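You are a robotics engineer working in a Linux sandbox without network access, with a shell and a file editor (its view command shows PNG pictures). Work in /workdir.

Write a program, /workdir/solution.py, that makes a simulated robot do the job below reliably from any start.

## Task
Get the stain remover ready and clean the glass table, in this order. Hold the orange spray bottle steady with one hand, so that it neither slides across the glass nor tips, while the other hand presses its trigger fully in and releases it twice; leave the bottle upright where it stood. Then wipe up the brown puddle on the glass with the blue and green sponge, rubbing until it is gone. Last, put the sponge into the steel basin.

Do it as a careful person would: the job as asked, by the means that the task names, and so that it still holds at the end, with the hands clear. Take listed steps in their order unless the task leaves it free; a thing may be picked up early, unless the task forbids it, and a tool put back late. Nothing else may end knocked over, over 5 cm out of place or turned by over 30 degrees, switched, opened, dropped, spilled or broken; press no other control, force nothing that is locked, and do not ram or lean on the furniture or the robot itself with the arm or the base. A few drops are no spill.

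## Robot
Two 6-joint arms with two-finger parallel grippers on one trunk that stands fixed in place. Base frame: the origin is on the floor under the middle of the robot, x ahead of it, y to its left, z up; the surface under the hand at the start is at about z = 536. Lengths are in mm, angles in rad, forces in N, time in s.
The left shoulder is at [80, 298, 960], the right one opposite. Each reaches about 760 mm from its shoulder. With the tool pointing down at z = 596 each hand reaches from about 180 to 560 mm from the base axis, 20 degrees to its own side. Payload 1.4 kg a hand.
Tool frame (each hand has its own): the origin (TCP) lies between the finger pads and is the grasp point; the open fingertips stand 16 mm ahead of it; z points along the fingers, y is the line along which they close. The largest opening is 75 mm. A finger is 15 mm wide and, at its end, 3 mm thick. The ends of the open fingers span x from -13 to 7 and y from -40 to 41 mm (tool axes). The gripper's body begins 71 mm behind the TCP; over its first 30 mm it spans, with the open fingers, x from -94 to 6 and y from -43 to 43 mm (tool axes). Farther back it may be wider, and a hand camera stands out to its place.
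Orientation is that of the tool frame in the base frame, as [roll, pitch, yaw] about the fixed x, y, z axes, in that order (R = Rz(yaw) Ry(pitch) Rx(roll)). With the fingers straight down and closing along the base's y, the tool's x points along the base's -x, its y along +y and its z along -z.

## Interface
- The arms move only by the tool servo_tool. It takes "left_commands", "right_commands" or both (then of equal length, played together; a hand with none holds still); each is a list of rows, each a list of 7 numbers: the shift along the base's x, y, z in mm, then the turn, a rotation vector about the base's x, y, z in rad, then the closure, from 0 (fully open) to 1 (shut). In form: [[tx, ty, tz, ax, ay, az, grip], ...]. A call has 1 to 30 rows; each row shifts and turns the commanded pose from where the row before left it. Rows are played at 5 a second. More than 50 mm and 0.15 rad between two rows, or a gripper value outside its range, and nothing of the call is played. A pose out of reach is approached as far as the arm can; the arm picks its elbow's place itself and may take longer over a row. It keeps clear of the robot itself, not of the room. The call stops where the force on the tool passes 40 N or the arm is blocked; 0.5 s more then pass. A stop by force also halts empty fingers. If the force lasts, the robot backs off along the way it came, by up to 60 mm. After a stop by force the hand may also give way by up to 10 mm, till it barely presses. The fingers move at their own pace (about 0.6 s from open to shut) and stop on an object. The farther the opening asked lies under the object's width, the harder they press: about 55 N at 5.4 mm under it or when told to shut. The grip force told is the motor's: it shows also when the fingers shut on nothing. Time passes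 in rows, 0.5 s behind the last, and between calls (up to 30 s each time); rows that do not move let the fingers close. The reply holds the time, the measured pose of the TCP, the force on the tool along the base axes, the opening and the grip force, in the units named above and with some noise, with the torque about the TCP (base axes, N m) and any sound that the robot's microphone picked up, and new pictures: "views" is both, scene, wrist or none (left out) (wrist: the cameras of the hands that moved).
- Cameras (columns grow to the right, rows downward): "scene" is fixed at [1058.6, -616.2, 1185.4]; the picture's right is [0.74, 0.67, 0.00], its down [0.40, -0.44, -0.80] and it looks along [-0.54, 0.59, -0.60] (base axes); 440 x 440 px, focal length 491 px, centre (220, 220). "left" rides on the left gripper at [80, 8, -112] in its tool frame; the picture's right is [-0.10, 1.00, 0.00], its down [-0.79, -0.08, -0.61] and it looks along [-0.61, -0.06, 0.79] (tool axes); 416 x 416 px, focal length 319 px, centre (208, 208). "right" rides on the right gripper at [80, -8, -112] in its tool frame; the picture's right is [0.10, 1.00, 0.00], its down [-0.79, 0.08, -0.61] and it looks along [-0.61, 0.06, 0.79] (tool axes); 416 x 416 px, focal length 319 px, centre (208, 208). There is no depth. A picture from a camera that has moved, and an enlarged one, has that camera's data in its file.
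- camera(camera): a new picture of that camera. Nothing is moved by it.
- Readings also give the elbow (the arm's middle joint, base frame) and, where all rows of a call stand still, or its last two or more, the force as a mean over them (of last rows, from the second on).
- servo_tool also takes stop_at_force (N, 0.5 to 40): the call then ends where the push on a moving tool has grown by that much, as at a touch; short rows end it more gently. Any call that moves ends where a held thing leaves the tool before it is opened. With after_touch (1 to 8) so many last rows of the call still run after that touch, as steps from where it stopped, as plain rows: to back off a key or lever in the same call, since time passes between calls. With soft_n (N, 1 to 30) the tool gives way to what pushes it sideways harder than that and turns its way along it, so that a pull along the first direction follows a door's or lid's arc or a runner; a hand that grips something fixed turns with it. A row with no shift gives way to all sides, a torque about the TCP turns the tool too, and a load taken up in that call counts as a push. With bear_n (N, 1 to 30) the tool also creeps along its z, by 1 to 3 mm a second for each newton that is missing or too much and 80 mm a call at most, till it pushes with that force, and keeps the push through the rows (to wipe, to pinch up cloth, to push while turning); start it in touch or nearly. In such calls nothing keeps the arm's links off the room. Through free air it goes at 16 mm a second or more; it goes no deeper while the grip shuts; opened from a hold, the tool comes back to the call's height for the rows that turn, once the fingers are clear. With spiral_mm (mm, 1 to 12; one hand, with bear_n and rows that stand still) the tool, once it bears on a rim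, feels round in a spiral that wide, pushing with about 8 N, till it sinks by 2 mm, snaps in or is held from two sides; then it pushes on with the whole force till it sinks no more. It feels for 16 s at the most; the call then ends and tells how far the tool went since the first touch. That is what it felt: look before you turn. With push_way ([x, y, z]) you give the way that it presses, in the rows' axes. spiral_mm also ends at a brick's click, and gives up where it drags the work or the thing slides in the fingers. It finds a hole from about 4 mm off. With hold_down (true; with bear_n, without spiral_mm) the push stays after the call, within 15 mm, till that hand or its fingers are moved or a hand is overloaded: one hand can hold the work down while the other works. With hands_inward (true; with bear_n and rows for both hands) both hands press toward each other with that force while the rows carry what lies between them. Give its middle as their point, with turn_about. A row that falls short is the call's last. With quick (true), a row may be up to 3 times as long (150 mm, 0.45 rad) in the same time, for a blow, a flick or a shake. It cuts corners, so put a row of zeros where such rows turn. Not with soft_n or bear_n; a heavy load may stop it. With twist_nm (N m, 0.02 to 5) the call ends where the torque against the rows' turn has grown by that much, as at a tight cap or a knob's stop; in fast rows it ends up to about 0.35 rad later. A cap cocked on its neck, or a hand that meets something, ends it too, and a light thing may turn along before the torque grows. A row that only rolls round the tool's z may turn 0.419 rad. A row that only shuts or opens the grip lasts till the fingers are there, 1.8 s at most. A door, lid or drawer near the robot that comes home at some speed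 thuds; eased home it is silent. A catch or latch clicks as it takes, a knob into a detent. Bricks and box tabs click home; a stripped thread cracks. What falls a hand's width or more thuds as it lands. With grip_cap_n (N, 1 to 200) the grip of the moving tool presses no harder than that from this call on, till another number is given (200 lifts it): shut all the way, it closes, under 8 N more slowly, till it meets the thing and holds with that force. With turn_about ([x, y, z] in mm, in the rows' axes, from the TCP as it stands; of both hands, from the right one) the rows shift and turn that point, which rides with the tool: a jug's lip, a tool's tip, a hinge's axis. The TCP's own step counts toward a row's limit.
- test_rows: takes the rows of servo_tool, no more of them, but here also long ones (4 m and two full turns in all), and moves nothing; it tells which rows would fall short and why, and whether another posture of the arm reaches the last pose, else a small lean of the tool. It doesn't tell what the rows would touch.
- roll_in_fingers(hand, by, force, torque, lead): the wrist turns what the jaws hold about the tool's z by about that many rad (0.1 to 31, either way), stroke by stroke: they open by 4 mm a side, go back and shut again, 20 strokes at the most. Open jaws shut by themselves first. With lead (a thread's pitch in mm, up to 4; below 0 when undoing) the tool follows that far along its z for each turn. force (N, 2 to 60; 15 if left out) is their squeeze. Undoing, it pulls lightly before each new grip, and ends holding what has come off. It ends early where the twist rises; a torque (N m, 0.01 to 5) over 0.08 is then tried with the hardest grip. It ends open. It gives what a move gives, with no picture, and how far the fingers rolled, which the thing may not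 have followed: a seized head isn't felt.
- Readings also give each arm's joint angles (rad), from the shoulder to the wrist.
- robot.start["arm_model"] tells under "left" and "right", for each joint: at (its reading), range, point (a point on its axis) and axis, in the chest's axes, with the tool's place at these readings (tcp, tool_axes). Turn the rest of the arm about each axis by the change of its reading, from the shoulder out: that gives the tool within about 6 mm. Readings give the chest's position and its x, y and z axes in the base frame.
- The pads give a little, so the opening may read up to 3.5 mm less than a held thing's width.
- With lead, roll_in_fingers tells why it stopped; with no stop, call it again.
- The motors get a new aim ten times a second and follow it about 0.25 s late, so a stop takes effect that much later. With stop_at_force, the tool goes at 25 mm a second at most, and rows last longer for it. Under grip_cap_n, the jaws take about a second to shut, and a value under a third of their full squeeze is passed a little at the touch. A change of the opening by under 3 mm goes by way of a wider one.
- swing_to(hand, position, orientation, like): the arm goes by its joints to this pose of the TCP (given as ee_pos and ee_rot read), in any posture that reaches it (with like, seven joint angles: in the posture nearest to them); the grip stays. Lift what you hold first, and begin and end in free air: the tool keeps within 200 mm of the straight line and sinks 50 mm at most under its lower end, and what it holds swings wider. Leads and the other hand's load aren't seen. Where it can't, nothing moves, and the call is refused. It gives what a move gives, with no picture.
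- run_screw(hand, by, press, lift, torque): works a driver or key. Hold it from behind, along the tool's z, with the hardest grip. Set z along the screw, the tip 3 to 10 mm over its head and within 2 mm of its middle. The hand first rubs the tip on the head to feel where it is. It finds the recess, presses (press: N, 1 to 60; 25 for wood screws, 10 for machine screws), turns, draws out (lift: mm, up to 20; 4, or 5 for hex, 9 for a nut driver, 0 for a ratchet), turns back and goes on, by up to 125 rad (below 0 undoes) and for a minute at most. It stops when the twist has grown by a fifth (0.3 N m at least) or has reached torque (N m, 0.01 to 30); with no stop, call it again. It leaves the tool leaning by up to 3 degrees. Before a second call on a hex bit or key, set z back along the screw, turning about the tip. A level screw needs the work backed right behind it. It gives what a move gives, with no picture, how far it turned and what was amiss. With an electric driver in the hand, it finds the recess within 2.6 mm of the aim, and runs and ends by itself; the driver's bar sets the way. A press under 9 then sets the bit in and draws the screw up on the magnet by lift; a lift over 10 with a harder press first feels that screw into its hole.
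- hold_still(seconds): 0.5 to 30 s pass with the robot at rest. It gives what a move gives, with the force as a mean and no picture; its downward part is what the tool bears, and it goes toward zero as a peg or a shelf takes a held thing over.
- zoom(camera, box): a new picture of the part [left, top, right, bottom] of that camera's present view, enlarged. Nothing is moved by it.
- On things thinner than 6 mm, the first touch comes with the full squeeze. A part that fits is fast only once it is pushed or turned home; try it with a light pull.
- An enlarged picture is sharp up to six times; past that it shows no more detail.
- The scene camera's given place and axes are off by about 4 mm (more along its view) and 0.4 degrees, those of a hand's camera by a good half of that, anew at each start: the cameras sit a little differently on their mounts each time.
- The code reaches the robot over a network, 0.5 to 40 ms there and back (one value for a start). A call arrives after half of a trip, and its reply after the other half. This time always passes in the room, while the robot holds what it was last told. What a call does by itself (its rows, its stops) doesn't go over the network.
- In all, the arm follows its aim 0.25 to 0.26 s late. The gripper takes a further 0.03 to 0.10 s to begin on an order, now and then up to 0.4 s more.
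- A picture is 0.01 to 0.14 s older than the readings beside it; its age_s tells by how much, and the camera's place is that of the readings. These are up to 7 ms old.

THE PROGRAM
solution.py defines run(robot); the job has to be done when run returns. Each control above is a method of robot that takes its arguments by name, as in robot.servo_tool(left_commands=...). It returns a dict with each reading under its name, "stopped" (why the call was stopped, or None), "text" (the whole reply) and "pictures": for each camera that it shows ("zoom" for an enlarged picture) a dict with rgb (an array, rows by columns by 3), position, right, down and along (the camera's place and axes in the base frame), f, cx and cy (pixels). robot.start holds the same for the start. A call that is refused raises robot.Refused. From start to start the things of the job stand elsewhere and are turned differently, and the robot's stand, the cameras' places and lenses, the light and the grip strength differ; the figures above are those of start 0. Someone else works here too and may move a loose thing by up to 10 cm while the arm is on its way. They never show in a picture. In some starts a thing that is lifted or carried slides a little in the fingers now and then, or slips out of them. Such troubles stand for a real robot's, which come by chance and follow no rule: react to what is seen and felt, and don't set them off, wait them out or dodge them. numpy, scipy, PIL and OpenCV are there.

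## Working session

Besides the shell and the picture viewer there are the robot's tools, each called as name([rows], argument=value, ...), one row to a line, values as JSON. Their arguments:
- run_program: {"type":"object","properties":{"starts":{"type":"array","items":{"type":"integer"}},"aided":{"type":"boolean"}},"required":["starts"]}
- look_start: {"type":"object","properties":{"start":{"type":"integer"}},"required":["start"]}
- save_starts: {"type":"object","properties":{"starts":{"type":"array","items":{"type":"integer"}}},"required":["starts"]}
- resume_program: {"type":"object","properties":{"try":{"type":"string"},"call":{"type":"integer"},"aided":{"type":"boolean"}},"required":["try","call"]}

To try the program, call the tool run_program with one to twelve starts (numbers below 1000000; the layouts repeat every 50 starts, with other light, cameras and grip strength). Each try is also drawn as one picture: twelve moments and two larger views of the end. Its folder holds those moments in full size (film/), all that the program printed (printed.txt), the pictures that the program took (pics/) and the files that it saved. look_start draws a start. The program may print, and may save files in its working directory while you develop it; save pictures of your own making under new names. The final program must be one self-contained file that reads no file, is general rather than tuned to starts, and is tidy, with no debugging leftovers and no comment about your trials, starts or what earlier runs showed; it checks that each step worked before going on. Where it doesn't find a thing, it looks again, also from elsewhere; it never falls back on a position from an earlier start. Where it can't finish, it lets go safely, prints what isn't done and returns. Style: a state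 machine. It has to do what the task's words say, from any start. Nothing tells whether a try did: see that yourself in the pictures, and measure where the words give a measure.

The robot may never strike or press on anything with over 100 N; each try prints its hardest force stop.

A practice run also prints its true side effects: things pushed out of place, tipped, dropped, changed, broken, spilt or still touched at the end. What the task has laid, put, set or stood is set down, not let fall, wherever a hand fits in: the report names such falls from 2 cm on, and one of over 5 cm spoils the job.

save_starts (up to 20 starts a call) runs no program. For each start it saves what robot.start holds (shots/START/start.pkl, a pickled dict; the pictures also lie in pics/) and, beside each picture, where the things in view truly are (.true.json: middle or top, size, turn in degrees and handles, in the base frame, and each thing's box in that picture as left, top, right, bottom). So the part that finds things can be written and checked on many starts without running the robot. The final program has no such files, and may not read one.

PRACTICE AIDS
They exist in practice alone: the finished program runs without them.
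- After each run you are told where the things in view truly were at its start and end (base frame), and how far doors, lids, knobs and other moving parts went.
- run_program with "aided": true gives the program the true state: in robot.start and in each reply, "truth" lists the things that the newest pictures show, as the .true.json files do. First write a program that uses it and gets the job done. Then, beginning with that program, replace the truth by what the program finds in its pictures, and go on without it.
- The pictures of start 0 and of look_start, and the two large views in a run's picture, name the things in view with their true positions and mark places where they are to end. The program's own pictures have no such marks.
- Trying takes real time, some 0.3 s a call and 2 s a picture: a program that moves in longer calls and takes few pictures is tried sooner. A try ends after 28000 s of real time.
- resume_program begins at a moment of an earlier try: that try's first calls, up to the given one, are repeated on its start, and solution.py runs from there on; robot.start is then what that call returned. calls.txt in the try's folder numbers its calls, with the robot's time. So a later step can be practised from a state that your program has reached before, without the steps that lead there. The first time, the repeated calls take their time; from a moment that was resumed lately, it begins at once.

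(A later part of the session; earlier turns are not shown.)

```bash
cd /workdir; cat src/70_job*
```

```text
# --------------------------------------------------------------------------- the job

class State(enum.Enum):
    SURVEY = "finding the things"
    HOLD = "taking hold of the bottle"
    PINCH = "reaching for the trigger"
    PUMP = "working the trigger"
    RELEASE = "letting go of the bottle"
    FIND_PUDDLE = "finding the puddle"
    PICK = "picking up the sponge"
    WIPE = "wiping"
    HAND_OVER = "setting the sponge down for the other hand"
    INSPECT = "looking for remains"
    STOW = "putting the sponge into the basin"
    VERIFY = "checking the result"
    DONE = "done"


class Job:
    """Each state checks its own work and names the next. After a setback the hands let go and survey anew."""

    PRESSES, MOST_WIPES, MOST_VISITS = 2, 5, 12

    def __init__(self, robot):
        self.rig = Rig(robot)
        self.scout = Scout(self.rig)
        self.retreats, self.attempts = {}, {}
        self.holder = self.presser = self.pinch = self.pinch_tool = None
        self.carrier = self.picked_at = self.region = self.stains = None
        self.presses = self.wipes = 0
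        self.bottle_stayed, self.stowed = True, False

    def run(self):
        steps = {State.SURVEY: self.survey, State.HOLD: self.hold, State.PINCH: self.reach_trigger,
                 State.PUMP: self.pump, State.RELEASE: self.release, State.FIND_PUDDLE: self.find_puddle,
                 State.PICK: self.pick, State.WIPE: self.wipe, State.HAND_OVER: self.hand_over,
                 State.INSPECT: self.inspect, State.STOW: self.stow, State.VERIFY: self.verify}
        state, visits = State.SURVEY, collections.Counter()
        while state is not State.DONE and visits[state] < self.MOST_VISITS:
            visits[state] += 1
            try:
                state = steps[state]()
            except Setback as setback:
                print(f"Setback while {state.value}: {setback}")
                for hand in [*self.attempts]:
                    hand.tried.append(self.attempts.pop(hand))
                self.let_go()
                state = State.SURVEY
        self.let_go()
        self.report()

    def report(self):
        aims = {"the trigger is not pressed twice": self.presses == self.PRESSES,
                "the bottle has not stayed in its place": self.bottle_stayed,
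                "the puddle is not gone": self.stains is not None and not len(self.stains),
                "the sponge is not in the basin": self.stowed}
        missed = [text for text, met in aims.items() if not met]
        print("Not done: " + "; ".join(missed) + "." if missed else "The job is done.")

    # ---- moves that several states share

    def come_near(self, hand, thing, grasp, spared=()):
        """Brings the hand to where it sees the whole thing, clear of the spared balls, and corrects it by that."""
        tool, obstacles = thing.place @ grasp.tool, self.scout.obstacles()
        self.attempts[hand] = tool
        hand.forget_error()
        centre = raised(thing.place, thing.shape.size[2] / 2)[:3, 3]
        viewpoints = [Grasp(hand.facing(shifted(backed(tool, back), 45 * np.array(aside)), centre, share),
                            4 * share - abs(back - 130) / 25 - 2.5 * np.linalg.norm(aside))
                      for back in (170, 130, 100, 75, 50) for share in (1, 0.7, 0.35, 0)
                      for aside in itertools.product((-1, 0, 1), (-1, 0, 1), (0, 1))]
        crowd = np.vstack([obstacles, self.rig.other(hand).balls(), *spared])
        hand.travel_to_first([way.tool for way, _, _ in reachable(hand, viewpoints, pose(), 0, OPEN, crowd, 0.03)],
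                             obstacles)
        hand.correct(hand.recognise(thing.shape, thing.place), thing.place)

    def has_moved(self, hand, thing):
        """Whether the hand's correction by this thing is more than an arm's error; its new place is then noted."""
        if distance(hand.tool, hand.reported) < 30 and angle(hand.tool, hand.reported) < 0.2:
            return False
        seen = hand.reported @ np.linalg.inv(hand.tool) @ thing.place
        hand.forget_error()
        thing.place = hand.level_on(seen)
        return True

    def home_in(self, hand, thing, grasp, standoffs, leeway):
        """Steers the open hand onto the grasp by its camera, and gives the place at which it sees the thing.

        The leeway tells how far off the hand may end along each of its axes.
        """
        tool = self.attempts[hand] = thing.place @ grasp.tool
        hand.travel(backed(tool, standoffs[0] + 15), self.scout.obstacles())
        self.retreats[hand] = -55 * tool[:3, 2]
        seen = hand.recognise(thing.shape, thing.place)
        if distance(seen @ grasp.tool, tool) > 35:
            raise Setback("the thing has been moved")
        for standoff, share in [*zip(standoffs, itertools.repeat(0)), (0, 0.5), (0, 0.65), (0, 0.8), (0, 1), (0, 1.3)]:
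            hand.glide(backed(seen @ grasp.tool, standoff), 8, tolerance=1.0 + 0.02 * standoff)
            seen = hand.recognise(thing.shape, seen, roughly=False)
            miss = apply(np.linalg.inv(seen @ grasp.tool), hand.tool[:3, 3])
            if (np.abs(miss) < share * np.array(leeway)).all():
                return seen
        raise Setback(f"the {hand.name} hand stays {np.linalg.norm(miss):.0f} mm off its grasp")

    def set_down(self, hand, tool):
        """Lowers the sponge till it bears at this tool pose, opens the hand and lifts that clear."""
        shape, grasp = hand.load.shape, hand.load.grasp
        hand.glide(raised(tool, 10))
        hand.glide(raised(tool, -4), 4, touching=True)
        self.scout.sponge = Thing(shape, tool @ np.linalg.inv(grasp))
        self.back_off(hand)
        self.scout.park(hand)

    def back_off(self, hand):
        """Opens the hand and draws it back from what it is at."""
        hand.load = None
        if hand in self.retreats:
            retreat = self.retreats.pop(hand)
            hand.rest()
            hand.set_jaws(OPEN)
            hand.withdraw(retreat)

    def let_go(self):
        """Sets down what is held and takes the hands away, the one that came last first; parks the upper first."""
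        for hand in [*reversed(self.retreats)]:
            with contextlib.suppress(Setback):
                if hand.load and hand.holds():
                    hand.withdraw(20 * UP)
                    hand.travel(raised(self.picked_at, LIFT), self.scout.obstacles())
                    self.set_down(hand, self.picked_at)
            with contextlib.suppress(Setback):
                if hand.load and hand.holds():
                    hand.glide(raised(hand.tool, self.picked_at[2, 3] - hand.tool[2, 3]), 4, touching=True)
            with contextlib.suppress(Setback):
                self.back_off(hand)
        for hand in 2 * sorted(self.rig.hands, key=lambda hand: -apply(hand.tool, Arm.WRIST)[2]):
            with contextlib.suppress(Setback):
                self.scout.park(hand)

    def check_grip(self, hand):
        if not hand.holds():
            raise Setback(f"the sponge is not in the {hand.name} hand")

    # ---- states

    def survey(self):
        for hand in self.rig.hands:
            self.scout.park(hand)
        self.scout.find_bottle()
        self.scout.find_basin()
        self.scout.find_sponge()
        if self.presses < self.PRESSES:
            return State.HOLD
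        return State.FIND_PUDDLE if self.region is None else State.INSPECT if len(self.stains) else State.PICK

    def hold(self):
        """Brings the pressing hand near first, since the holding arm may bar its way, and then takes hold."""
        self.let_go()
        bottle = self.scout.bottle
        plans = plan_pumping(self.rig, bottle.place, self.scout.obstacles(but=bottle))
        if not plans:
            raise Setback("the hands do not both reach the bottle")
        holder, hold, presser, pinch = plans[0]
        holding = holder.arm.balls(holder.arm.solve(bottle.place @ hold.tool)[0])
        approach = np.vstack([holding - [*back * (bottle.place @ hold.tool)[:3, 2], 0] for back in (0, 35, 70)])
        for hand, grasp, spared in ((presser, pinch, [approach]), (holder, hold, [])):
            self.come_near(hand, bottle, grasp, spared)
            if self.has_moved(hand, bottle):
                return State.HOLD
        holder.correct(self.home_in(holder, bottle, hold, (40,), leeway=(4, 2, 4)), bottle.place)
        holder.rest()
        holder.set_jaws(0, force=50)
        self.holder, self.presser, self.pinch = holder, presser, pinch
        self.check_hold()
        return State.PINCH

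    def check_hold(self):
        if abs(self.holder.opening - HEAD_WIDTH) > 4 or self.holder.squeeze < 10:
            raise Setback("the bottle is not held by its head")

    def reach_trigger(self):
        hand, bottle = self.presser, self.scout.bottle
        hand.correct(hand.recognise(BOTTLE, bottle.place), bottle.place)
        pinches = teamed(self.holder.balls(), pinches_beside(hand, bottle.place, self.scout.obstacles(but=bottle)))
        self.pinch = max(((pinch, score - 3 * angle(pinch.tool, self.pinch.tool)) for pinch, score in pinches),
                         key=last, default=[self.pinch])[0]
        self.pinch_tool = self.home_in(hand, bottle, self.pinch, (40, 22), leeway=(2.6, 2.6, 2.6)) @ self.pinch.tool
        hand.set_jaws(self.pinch.released + 6)
        return State.PUMP

    def work_trigger(self, widths):
        """Takes the fingers through these widths so that the one behind the neck stays in its place."""
        hand, pinch = self.presser, self.pinch
        across = self.pinch_tool[:3, :3] @ pinch.tool[:3, :3].T @ pinch.across
        shifts = np.clip(pinch.released - np.array(widths), 0, pinch.released - pinch.pressed + 6) / 2
        hand.follow([hand.joints_for(shifted(self.pinch_tool, -shift * across)) for shift in shifts],
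                    [closure_for(width) for width in widths], touching=True, grip_cap_n=45)

    def pump(self):
        hand, pinch = self.presser, self.pinch
        widths = np.linspace(pinch.released + 2, pinch.pressed - 10, 6)
        self.check_hold()
        self.work_trigger([*widths, 30])
        fully_in = hand.squeeze > 25 and -9 < hand.opening - pinch.pressed < 2.8
        self.presses += fully_in
        self.work_trigger([*widths[-2::-1], pinch.released + 6, pinch.released + 6])
        if not fully_in:
            raise Setback("the trigger did not go fully in")
        if hand.opening < pinch.released + 2:
            raise Setback("the trigger is not released")
        return State.PUMP if self.presses < self.PRESSES else State.RELEASE

    def release(self):
        self.back_off(self.presser)
        self.back_off(self.holder)
        stood = self.scout.bottle.place
        seen = self.holder.recognise(BOTTLE, stood)
        self.bottle_stayed = distance(seen, stood) < 15 and angle(seen, stood) < 0.2
        self.let_go()
        return State.FIND_PUDDLE if self.bottle_stayed else State.SURVEY

    def find_puddle(self):
        self.region, self.stains = self.scout.find_puddle()
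        return State.PICK

    def plan_wipe(self, hand, load, points):
        margin = max(15 - 3 * self.wipes, 7)
        return plan_wipe(hand, load, points, self.scout.obstacles(but=self.scout.sponge), margin)

    def plan_stowing(self, hand, load):
        return plan_stowing(hand, load, self.scout.basin, self.scout.obstacles(but=self.scout.sponge))

    def pick(self):
        sponge, obstacles = self.scout.sponge, self.scout.obstacles(but=self.scout.sponge)
        if len(self.stains) and self.wipes < self.MOST_WIPES:
            then, use = State.WIPE, functools.partial(self.plan_wipe, points=self.stains[::4])
        else:
            then, use = State.STOW, self.plan_stowing
        plan = plan_pick(self.rig.hands, sponge, obstacles, use)
        if not plan:
            then, plan = State.HAND_OVER, plan_pick(self.rig.hands, sponge, obstacles, lambda hand, load: [0])
        if not plan:
            raise Setback("no hand reaches the sponge")
        hand, grasp, _ = plan
        self.scout.park(self.rig.other(hand))
        self.come_near(hand, sponge, grasp)
        if self.has_moved(hand, sponge):
            return State.PICK
        seen = self.home_in(hand, sponge, grasp, (35,), leeway=(7, 4, 3.5))
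        hand.rest()
        hand.level_on(seen)
        self.carrier, self.picked_at, self.retreats[hand] = hand, hand.tool, 70 * UP
        hand.set_jaws(held_width(sponge.shape), force=200)
        hand.load, self.scout.sponge = grasp.load, None
        hand.withdraw(LIFT * UP)
        self.check_grip(hand)
        return then

    def wipe(self):
        hand, points = self.carrier, self.stains
        self.scout.glance()
        depth = min(7 + 3 * self.wipes, 14)
        for _ in range(3):
            plan = self.plan_wipe(hand, hand.load, points) if len(points) else None
            if not plan or not plan[1].any():
                break
            tools, covered, _ = plan
            hand.travel(raised(tools[0], LIFT), self.scout.obstacles())
            hand.glide(raised(tools[0], 8))
            hand.glide(raised(tools[0], -depth), 4, touching=True)
            hand.follow([hand.joints_for(raised(tool, -depth)) for tool in tools], touching=True)
            hand.glide(raised(tools[-1], LIFT))
            self.check_grip(hand)
            points = points[~covered]
        self.wipes += 1
        return State.HAND_OVER

    def hand_over(self):
        giver, scout = self.carrier, self.scout
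        taker, obstacles = self.rig.other(giver), scout.obstacles()
        takings = list(sponge_grasps(giver.load.shape, leans=[0]))
        takings = [grasp for grasp in takings if self.plan_stowing(taker, grasp.load)] or takings
        wet = Stains.GRID[self.region]
        ground = np.vstack([wet, apply(scout.basin.place, ring(0, 60, 60)), scout.bottle.place[:3, 3],
                            self.picked_at[:3, 3]])
        places = plan_handover(giver, taker, takings, ground, wet, obstacles)
        above = giver.travel_to_first([raised(place @ giver.load.grasp, LIFT) for place in places], obstacles)
        self.check_grip(giver)
        self.set_down(giver, raised(above, -LIFT))
        scout.find_sponge()
        return State.INSPECT

    def inspect(self):
        self.stains = self.scout.find_remains(self.region)
        return State.PICK

    def stow(self):
        hand, scout = self.carrier, self.scout
        basin = scout.basin
        plan = self.plan_stowing(hand, hand.load)
        if not plan:
            raise Setback(f"the {hand.name} hand does not reach into the basin")
        hand.travel(raised(plan[0], OVER_RIM), scout.obstacles())
        self.check_grip(hand)
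        scout.glance()
        if distance(scout.basin.place, basin.place) > 15:
            return State.STOW
        self.retreats[hand] = OVER_RIM * UP
        self.set_down(hand, plan[0])
        return State.VERIFY

    def verify(self):
        self.scout.glance()
        self.stowed = self.scout.sponge_is_in_basin()
        if not self.stowed:
            raise Setback("the sponge does not show in the basin")
        return State.DONE


def run(robot):
    Job(robot).run()
```

```bash
cd /workdir; cat src/62_sponge* src/65_scout*; cat dev/log.py dev/exp_pump2.py
```

```text
# --------------------------------------------------------------------------- plans for the sponge

SPONGE_STANDOFF, LIFT, OVER_RIM = 45.0, 45.0, BASIN_HEIGHT + 35.0


@dataclass
class Squeeze(Grasp):
    """A grasp on the sponge, and its load once that has settled between the pads; one kind gives one load."""

    load: Load
    kind: tuple


def sponge_grasps(shape, leans=(0, -8, 8, -15, 15)):
    """Grasps from above across the sponge's width. For more reach they tilt, lean or lie off its middle."""
    tips = np.array(list(itertools.product((-5, 7), (-40, 40), [16])))
    for flip, tilt, back, lean in itertools.product((1, -1), range(-40, 21, 10), (-15, 0, 20), leans):
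        upright = turn(np.radians(flip * tilt) * Y) @ tool_axes(-UP, -flip * X)
        axes = turn(np.radians(lean) * X) @ upright
        x, y, _ = axes @ (4, 0, -5) - flip * back * X
        z = shape.size[2] - 27 - (tips @ axes.T)[:, 2].min()
        yield Squeeze(pose(axes, (x, y, z)), -abs(tilt) / 12 - abs(lean) / 2 - abs(back) / 12,
                      Load(shape, pose(upright, (x, 0, z))), (tilt, back))


def held_width(shape):
    """The opening at which the fingers hold the soft sponge without crushing it."""
    return 0.585 * shape.size[1]


def zigzag(low, high):
    """Strokes to and fro along y, lane by lane, that take the sponge over this rectangle."""
    inset = min(15.0, (high[0] - low[0]) / 2)
    lanes = np.linspace(low[0] + inset, high[0] - inset, int((high[0] - low[0] - 2 * inset) / 30) + 2)
    stroke = np.linspace(low[1] - 15, high[1] + 15, int((high[1] - low[1] + 30) / 12) + 2)
    return np.array([(x, y, 0) for x in lanes for y in (*stroke, *stroke[::-1])])


def kept_clear(shifts, balls, obstacles, margin):
    """The shifts of these balls, each drawn toward the freest one till it keeps the margin; None if none does."""
    contacts = (obstacles[None] - balls[:, None] * (1, 1, 1, -1)).reshape(-1, 4)
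    contacts = contacts[np.linalg.norm(contacts[:, :3], axis=1) - contacts[:, 3] < 180]

    def room(points):
        return (cdist(points, contacts[:, :3]) - contacts[:, 3]).min(1, initial=np.inf)

    anchor = shifts[room(shifts).argmax()]
    steps = anchor + np.linspace(0, 1, 51)[:, None, None] * (shifts - anchor)
    free = np.logical_and.accumulate([room(step) > margin for step in steps]).sum(0)
    return steps[free - 1, np.arange(len(shifts))] if free.all() else None


def plan_wipe(hand, load, points, obstacles, margin):
    """Tool poses that rub the sponge over these points, which of the points they cover, and a score; or None."""
    plans = []
    for yaw in np.radians(range(0, 360, 15)):
        frame = standing(*points.mean(0)[:2], yaw)
        tool = frame @ load.grasp
        q, room = hand.arm.solve(tool)
        if room < 0.1:
            continue
        local = apply(np.linalg.inv(frame), points)
        balls = hand.arm.balls(q, held_width(load.shape), load.balls - [0, 0, 0, 10])
        shifts = kept_clear(zigzag(local.min(0), local.max(0)) @ frame[:3, :3].T, balls, obstacles, margin)
        if shifts is None:
            continue
        tools = [shifted(tool, shift) for shift in shifts]
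        if all(hand.arm.solve(raised(tool, height))[1] > 0.03 for tool in tools[::3] for height in (-15, LIFT)):
            offsets = np.abs(local[:, None] - shifts @ frame[:3, :3])[..., :2]
            covered = (offsets < load.shape.size[:2] / 2 - 10).all(2).any(1)
            plans.append((tools, covered, 100 * covered.mean() - abs(q[5])))
    return max(plans, key=last, default=None)


def plan_stowing(hand, load, basin, obstacles):
    """The tool pose that lays the load into the basin, and a score; or None.

    For more reach the load may touch down on one end, or else be let go just over the floor.
    """
    inward = hand.arm.inward(basin.place)
    facing = np.arctan2(inward[1], inward[0]) - heading(load.grasp)
    ways = []
    for yaw, tip in itertools.product((0, -0.2, 0.2), np.radians(range(-35, 21, 5))):
        axes = turn(tip * np.cross(inward, UP)) @ turn((facing + yaw) * UP)
        lowest = (np.vstack(load.shape.solids) @ axes.T)[:, 2].min()
        for offset, height in itertools.product(range(-12, 61, 12), (0, 10, 20)):
            place = pose(axes, offset * inward + (BASIN_FLOOR - lowest + height) * UP)
            if gaps(placed(place, load.shape.balls), BASIN.balls).min() > 0:
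                ways.append(Grasp(place @ load.grasp, -abs(offset) / 25 - 5 * abs(tip) - height / 2))
    options = [(basin.place @ way.tool, score + 0.2 * min(gaps(balls, basin.balls).min(), 30))
               for way, balls, score in reachable(hand, ways, basin.place, 0, OPEN, obstacles)]
    return max((option for option in options if hand.arm.solve(raised(option[0], OVER_RIM))[1] > 0.03),
               key=last, default=None)


def plan_pick(hands, sponge, obstacles, plan_use):
    """The hand and grasp that best serve a use, which `plan_use(hand, load)` plans and scores; or None."""
    options = []
    for hand in hands:
        grasps = reachable(hand, sponge_grasps(sponge.shape), sponge.place, SPONGE_STANDOFF, OPEN, obstacles)
        kinds = {}
        for grasp, _, score in grasps:
            kinds.setdefault(grasp.kind, (grasp, score))
        for grasp, score in kinds.values():
            use = plan_use(hand, grasp.load)
            if use:
                options.append((hand, grasp, score + last(use)))
    return max(options, key=last, default=None)


def plan_handover(giver, taker, takings, ground, keep_off, obstacles):
    """Places of the sponge, best first, at which the giver can set it down and the taker has one of its takings.

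    They lie within the hull of the `ground` points and, if that can be done, away from the `keep_off` points.
    """
    walls = ConvexHull(ground[:, :2]).equations
    spots = level_grid(TABLE_Z, 25.0).reshape(-1, 3)
    spots = spots[(spots[:, :2] @ walls[:, :2].T + walls[:, 2]).max(1) < 0]
    spots = spots[np.max([np.linalg.norm((spots - hand.arm.root)[:, :2], axis=1) for hand in (giver, taker)], 0) < 600]
    options = []
    for spot, yaw in itertools.product(spots, np.radians(range(0, 360, 20))):
        place = standing(*spot[:2], yaw)
        giving = reachable(giver, [Grasp(giver.load.grasp, 0)], place, LIFT, OPEN, obstacles)
        if giving and gaps(placed(place, giver.load.shape.balls), obstacles).min() > 30:
            taking = reachable(taker, takings, place, SPONGE_STANDOFF, OPEN, obstacles)
            if taking:
                apart = np.linalg.norm(keep_off - spot, axis=1).min()
                options.append((place, last(giving[0]) + last(taking[0]) + min(apart, 70) / 8))
    return [place for place, _ in sorted(options, key=last, reverse=True)]


# --------------------------------------------------------------------------- keeping track of the things

class Scout:
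    """Finds the things with the scene camera or, where that fails, with a hand's, and keeps their places."""

    UNKNOWN = np.array([[450.0, 0.0, TABLE_Z + 235 - 5000, 5000.0]])
    LOOKOUTS = 5

    def __init__(self, rig):
        self.rig = rig
        self.bottle = self.basin = self.sponge = None

    def things(self, but=None):
        return [thing for thing in (self.bottle, self.basin, self.sponge) if thing and thing is not but]

    def obstacles(self, but=None):
        """Balls over the things; till bottle and basin are found, one that covers all that may stand there."""
        return np.vstack([thing.balls for thing in self.things(but)]) if self.bottle and self.basin else self.UNKNOWN

    def park(self, hand):
        hand.forget_error()
        spot = pointing_down((330, 330 * hand.arm.side, 900))
        if distance(hand.tool, spot) > 30:
            hand.travel(spot, self.obstacles())

    def without(self, things, view):
        for thing in filter(None, things):
            view.hide(thing.place, thing.shape.solids, 6 / max(view.depth(thing.middle), 100))
        return view

    def lookouts(self, points):
        """Hands and tool poses above the things, with scores for how many of the points their cameras show."""
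        points = points[::len(points) // 80 + 1]
        screens = [thing.balls for thing in self.things()]
        for hand, x, y, yaw, tilt in itertools.product(self.rig.hands, range(240, 561, 80), range(-400, 401, 80),
                                                       (-0.7, 0, 0.7), (-0.3, 0, 0.3)):
            azimuth = np.arctan2(y - hand.arm.root[1], x - hand.arm.root[0])
            tool = pointing_down((x, y, TABLE_Z + 300), azimuth + yaw) @ pose(turn(tilt * Y))
            q, room = hand.arm.solve(tool)
            if room > 0.1 and not any(distance(tool, old) < 100 for old in hand.tried[-2:]):
                balls = np.vstack([hand.arm.balls(q), self.rig.other(hand).balls()])
                hand.camera.place = hand.eye_at(tool)
                score = hand.camera.would_show(points, np.vstack([balls, *screens])).mean()
                if self.bottle:
                    score *= 1 + hand.camera.would_show(self.bottle.balls[:, :3], balls).mean() ** 4
                yield hand, tool, score - 0.03 * (abs(yaw) + abs(tilt))

    def look_over(self, points):
        """A hand's view of these points. Where the bottle shows in it, that tells how the camera truly lies."""
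        lookouts = sorted(self.lookouts(points), key=last, reverse=True)
        hand = lookouts[0][0]
        hand.tried.append(hand.travel_to_first([tool for owner, tool, _ in lookouts if owner is hand], self.obstacles()))
        view = hand.look()
        if self.bottle:
            with contextlib.suppress(Setback):
                hand.correct(hand.recognise(BOTTLE, self.bottle.place, view), self.bottle.place)
                view.place = hand.eye_at(hand.tool)
        self.park(hand)
        return view

    def search(self, name, sight, screens):
        """What `sight` finds in the scene view, or else in hand views of the parts that were not seen yet."""
        area = level_grid(TABLE_Z + 20, 40.0).reshape(-1, 3)
        area = area[(area[:, 0] > 300) & (np.linalg.norm(area[:, :2], axis=1) < 780) & (np.abs(area[:, 1]) < 480)]
        unseen = area
        for attempt in range(1 + self.LOOKOUTS):
            view = self.without(screens, self.look_over(unseen) if attempt else self.rig.look())
            thing = sight(view)
            if thing:
                return thing
            unseen = unseen[~view.shows(unseen)]
            unseen = unseen if len(unseen) > 2 else area
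        raise Setback(f"the {name} is not to be seen")

    def sight(self, shapes, view, screens):
        """The thing of one of these shapes that the view shows, or None."""
        for spot in likely_spots(shapes[0], view):
            close = view
            if view.fixed:
                close = self.without(screens, self.rig.look(spot + shapes[0].middle, 70 + shapes[0].size.max() / 2))
            thing, score = max((fit_on_table(shape, close, spot) for shape in shapes), key=last)
            if score > 0.68:
                return thing
        return None

    def sight_bottle(self, view):
        return self.sight([BOTTLE], view, [])

    def sight_sponge(self, view):
        return self.sight(SPONGES, view, [self.bottle])

    def sight_basin(self, view):
        basin, score = find_rim(view)
        if view.fixed:
            basin, score = find_rim(self.without([self.bottle], self.rig.look(basin.middle, 190)))
        return basin if score > 0.42 else None

    def find_bottle(self):
        self.bottle = self.search("bottle", self.sight_bottle, [])

    def find_basin(self):
        self.basin = self.search("basin", self.sight_basin, [self.bottle])

    def find_sponge(self):
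        self.sponge = self.search("sponge", self.sight_sponge, [self.bottle])

    def glance(self):
        """Follows bottle and basin, as far as the scene camera sees them, in case someone has moved them."""
        view = self.rig.look()
        self.bottle = self.sight_bottle(view) or self.bottle
        self.basin = self.sight_basin(self.without([self.bottle], view)) or self.basin

    def find_puddle(self):
        """The table's cells around the puddle, and its points."""
        stains = Stains()
        stains.add(self.without(self.things(), self.rig.look()))
        patch, whole = stains.puddle()
        if patch is not None:
            closer = Stains()
            closer.add(self.without(self.things(), self.rig.look(Stains.GRID[patch].mean(0), 170)))
            stains = closer if closer.puddle()[1] else stains
        for _ in range(self.LOOKOUTS):
            patch, whole = stains.puddle()
            if whole:
                break
            near = np.linalg.norm(Stains.GRID - self.bottle.place[:3, 3], axis=2) < 330
            wanted = ~stains.seen & (near if patch is None else stains.widened(patch, 90))
            stains.add(self.without(self.things(), self.look_over(Stains.GRID[wanted if wanted.any() else near])))
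        patch, whole = stains.puddle()
        if patch is None:
            raise Setback("the puddle is not to be seen")
        region = stains.widened(patch, 14)
        return region, stains.remains(region)

    def find_remains(self, region):
        """The points of the region that are still brown."""
        stains = Stains()
        stains.add(self.without(self.things(), self.rig.look(Stains.GRID[region].mean(0), 170)))
        covered = np.any([cdist(Stains.GRID[region], thing.balls[:, :3]).min(1) < 45 for thing in self.things()], 0)
        for _ in range(2):
            unseen = ~stains.seen[region] & ~covered
            if unseen.mean() > 0.01:
                stains.add(self.without(self.things(), self.look_over(Stains.GRID[region][unseen])))
        return stains.remains(region)

    def sponge_is_in_basin(self):
        return (shows_sponge_in(self.basin, self.rig.look(self.basin.middle, 190)) or
                shows_sponge_in(self.basin, self.look_over(apply(self.basin.place, ring(30, 50, 50)))))




# ---- DEV LOGGING
import time as _t
np.set_printoptions(suppress=True,precision=1,linewidth=220)
_T={};_N=[0];_TRACK=[False];_print=print;_LOG=[]
def print(*a,**k):
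    with open('log.txt','a') as f: _print(*a,file=f)
    if not str(a[0]).startswith((' ','[')): _print(*a)
def _truth():
    T=_T;o={}
    if 'small spray bottle' in T:
        b=T['small spray bottle'];B=standing(*b['centre'][:2],np.radians(b['yaw']+180));o['bottle']=shifted(B,-8.3*B[:3,0])
    if 'sponge' in T:
        k=np.array(T['sponge']['corners']);e=max((k[1]-k[0],k[2]-k[1]),key=lambda e:np.linalg.norm(e[:2]));o['sponge']=raised(standing(*T['sponge']['centre'][:2],np.arctan2(e[1],e[0])),T['sponge']['centre'][2]-552)
    if 'steel basin' in T: o['basin']=standing(*T['steel basin']['centre'][:2],0)
    return o
_call=Rig.call
def call(self,control,**a):
    _N[0]+=1
    r=_call(self,control,**a)
    for t in r.get('truth') or []: _T[t['name']]=t
    if r.get('stopped'): print('   ! call',_N[0],r['stopped'][:150])
    for l in r['text'].split('\n'):
        if 'short' in l or (a.get('bear_n') and not re.match(r'(left|right)_|chest|time|\w+ joints',l)): print('   ! text',_N[0],control,l[:220])
    if _TRACK[0] and control=='servo_tool' and self.robot.start.get('truth'):
        h=self.left if 'left_commands' in a else self.right
        if _TRACK[0](h):
            for t in self.robot.camera(camera=h.name).get('truth') or []: _T[t['name']]=t
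            b=_T['small spray bottle'];n=h.name
            print(f"       ~{_N[0]} {n} rows{len(a[n+'_commands'])} B{b['centre']} {b['yaw']} {b['tilt']} trig{_T.get('small spray bottle trigger',{}).get('now')} open{h.opening} {h.squeeze} L{r['left_ee_pos']} {r['left_contact_force']} R{r['right_ee_pos']} {r['right_contact_force']}")
    if r.get('sound'): print('   ! sound',_N[0],r['sound'])
    return r
Rig.call=call
def _wrap(name):
    f=getattr(Job,name)
    def g(self,*a,**k):
        print(f"[{_N[0]}] t={self.rig.reading['time']:.0f} {name}",flush=True)
        try: return f(self,*a,**k)
        finally:
            T=_truth();row=''
            for n in('bottle','basin','sponge'):
                th=getattr(self.scout,n)
                if th and n in T and name in('survey','release','hand_over','stow','verify','hold'): row+=f" {n} {th.place[:2,3]} err{(th.place-T[n])[:2,3]} {np.degrees((heading(th.place)-heading(T[n])+th.shape.period/2)%th.shape.period-th.shape.period/2):.0f}d"
            b=_T.get('small spray bottle')
            if b and name in('survey','hold','reach_trigger','pump','release','wipe','verify'): row+=f" B{b['centre']} {b['yaw']} {b['tilt']}"
            if name=='hold' and self.holder: row+=f" holder {self.holder.name} {self.holder.opening} {self.holder.squeeze}"
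            if name in('find_puddle','inspect') and self.stains is not None: row+=f" stains {len(self.stains)*4} {self.stains.mean(0) if len(self.stains) else ''}"
            if name in('pick','wipe') and self.carrier: row+=f" {self.carrier.name} {self.carrier.opening} {self.carrier.squeeze} shift{self.carrier.shift} twist{np.degrees(Rotation.from_matrix(self.carrier.twist).as_rotvec())}"
            if row: print('  ',row)
    setattr(Job,name,g)
for n in 'survey hold reach_trigger pump release find_puddle pick wipe hand_over inspect stow verify'.split(): _wrap(n)
import pickle as _pk
_fit=fit_shape;_F=[];_R=[]
def fit_shape(*a,**k):
    r=_fit(*a,**k)
    if a[0].girths: _F.append((r,a[0],a[1]))
    return r
_rec=Hand.recognise
def recognise(self,shape,guess,view=None,roughly=True):
    _F.clear()
    try: return _rec(self,shape,guess,view,roughly)
    finally:
        if _F:
            (p,f),sh,v=max(_F,key=lambda r:r[0][1]);T=_truth().get('bottle' if shape is BOTTLE else 'sponge')
            print(f"     [{_N[0]}] see {self.name} {shape.tint} {[round(r[0][1],2) for r in _F]} c{cover(sh,v,p):.2f} d{apply(p,sh.middle)-apply(guess,sh.middle)} r{np.degrees(turn_between(guess,p))} rel{(np.linalg.inv(p)@self.tool)[:3,3]} sh{self.shift} tw{np.degrees(Rotation.from_matrix(self.twist).as_rotvec())}")
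            _pk.dump(dict(colour=v.colour.astype(np.uint8),seen=v.seen>0,place=v.place,focal=v.focal,centre=v.centre,guess=guess,fit=p,score=f,tint=shape.tint,roughly=roughly,tool=self.tool,reported=self.reported,q=self.q,truth=T,hand=self.name),open(f'see_{_N[0]:03d}.pkl','wb'))
Hand.recognise=recognise
_fot=fit_on_table
def fit_on_table(shape,view,spot):
    r=_fot(shape,view,spot);print(f"     [{_N[0]}] fit {shape.tint} {shape.size[2]:.0f} {'scene' if view.fixed else 'hand'} {r[0].place[:2,3]} {r[1]:.2f}");return r
_fr=find_rim
def find_rim(view):
    r=_fr(view);print(f"     [{_N[0]}] rim {r[0].place[:2,3]} {r[1]:.2f}");return r
_wt=Job.work_trigger
def work_trigger(self,w):
    _wt(self,w)
    if self.rig.robot.start.get('truth') and not _TRACK[0]: self.rig.call('camera',camera='scene')
    print('     trigger',self.presser.opening,self.presser.squeeze,round(self.pinch.released,1),round(self.pinch.pressed,1),_T.get('small spray bottle trigger',{}).get('now'),_T.get('small spray bottle',{}).get('centre'))
Job.work_trigger=work_trigger
_lo=Scout.look_over
def look_over(self,p):
    print('     lookout for',len(p),'points');return _lo(self,p)
Scout.look_over=look_over
_sj=Hand.set_jaws
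def set_jaws(self,o,force=None):
    tr=getattr(self,'_rel',None)
    _sj(self,o,force)
Hand.set_jaws=set_jaws
_sd=Job.set_down
def set_down(self,hand,tool):
    g=hand.load.grasp;P=tool@np.linalg.inv(g)
    if self.rig.robot.start.get('truth'):
        self.rig.call('camera',camera=hand.name);print('     held sponge: believed',apply(hand.tool@np.linalg.inv(g),(0,0,16)),'true',_T['sponge']['centre'])
    print('     set down at',apply(P,(0,0,16)),'tip',round(np.degrees(np.arccos(min(1,P[2,2])))),'gap',round(gaps(hand.arm.balls(hand.arm.solve(tool)[0]),self.scout.basin.balls).min()))
    _sd(self,hand,tool)
Job.set_down=set_down
_pw=Job.plan_wipe
def _plan_wipe(self,hand,load,points):
    r=_pw(self,hand,load,points)
    if hand.load and r: print('     wipe plan',len(points),'covered',round(r[1].mean(),3),'rows',len(r[0]))
    return r
Job.plan_wipe=_plan_wipe

def _desc(p):
    a=p.across*(1,-np.sign(p.tool[1,2]),1);z=p.tool[:3,2]*(1,-np.sign(p.tool[1,2]),1)
    M=np.column_stack([a,-z,np.cross(a,-z)]);r,sl,sw=Rotation.from_matrix(M).as_euler('yxz',degrees=True);r,sw=-r,-sw
    m=-45/(p.merit+abs(r)/12+max(0,abs(sw)-15)/5+abs(sl)/30)
    return f"({np.sign(p.tool[2,0]):+.0f},{sl:3.0f},{sw:3.0f},{r:3.0f}) m{m:4.1f}"
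_hi=Job.home_in
def home_in(self,hand,thing,grasp,*a,**k):
    T=thing.place@grasp.tool
    print('     home',hand.name,grasp.tool[:3,3],'z',grasp.tool[:3,2].round(2).tolist(),_desc(grasp) if isinstance(grasp,Pinch) else '',f"room{hand.room(T):.2f} gap{gaps(hand.arm.balls(hand.arm.solve(T)[0]),self.rig.other(hand).balls()).min():.0f}")
    seen=_hi(self,hand,thing,grasp,*a,**k)
    print('     miss',apply(np.linalg.inv(seen@grasp.tool),hand.tool[:3,3]),np.degrees(turn_between(seen@grasp.tool,hand.tool)))
    return seen
Job.home_in=home_in


def run(robot):
    j=Job(robot)
    _TRACK[0]=lambda h: h in j.retreats and (h.opening<70 or j.presses>0) or (j.presses==2 and h.opening>70 and distance(h.tool,j.scout.bottle.place)<300)
    j.find_puddle=lambda: State.DONE
    j.MOST_VISITS=4
    j.run()
```

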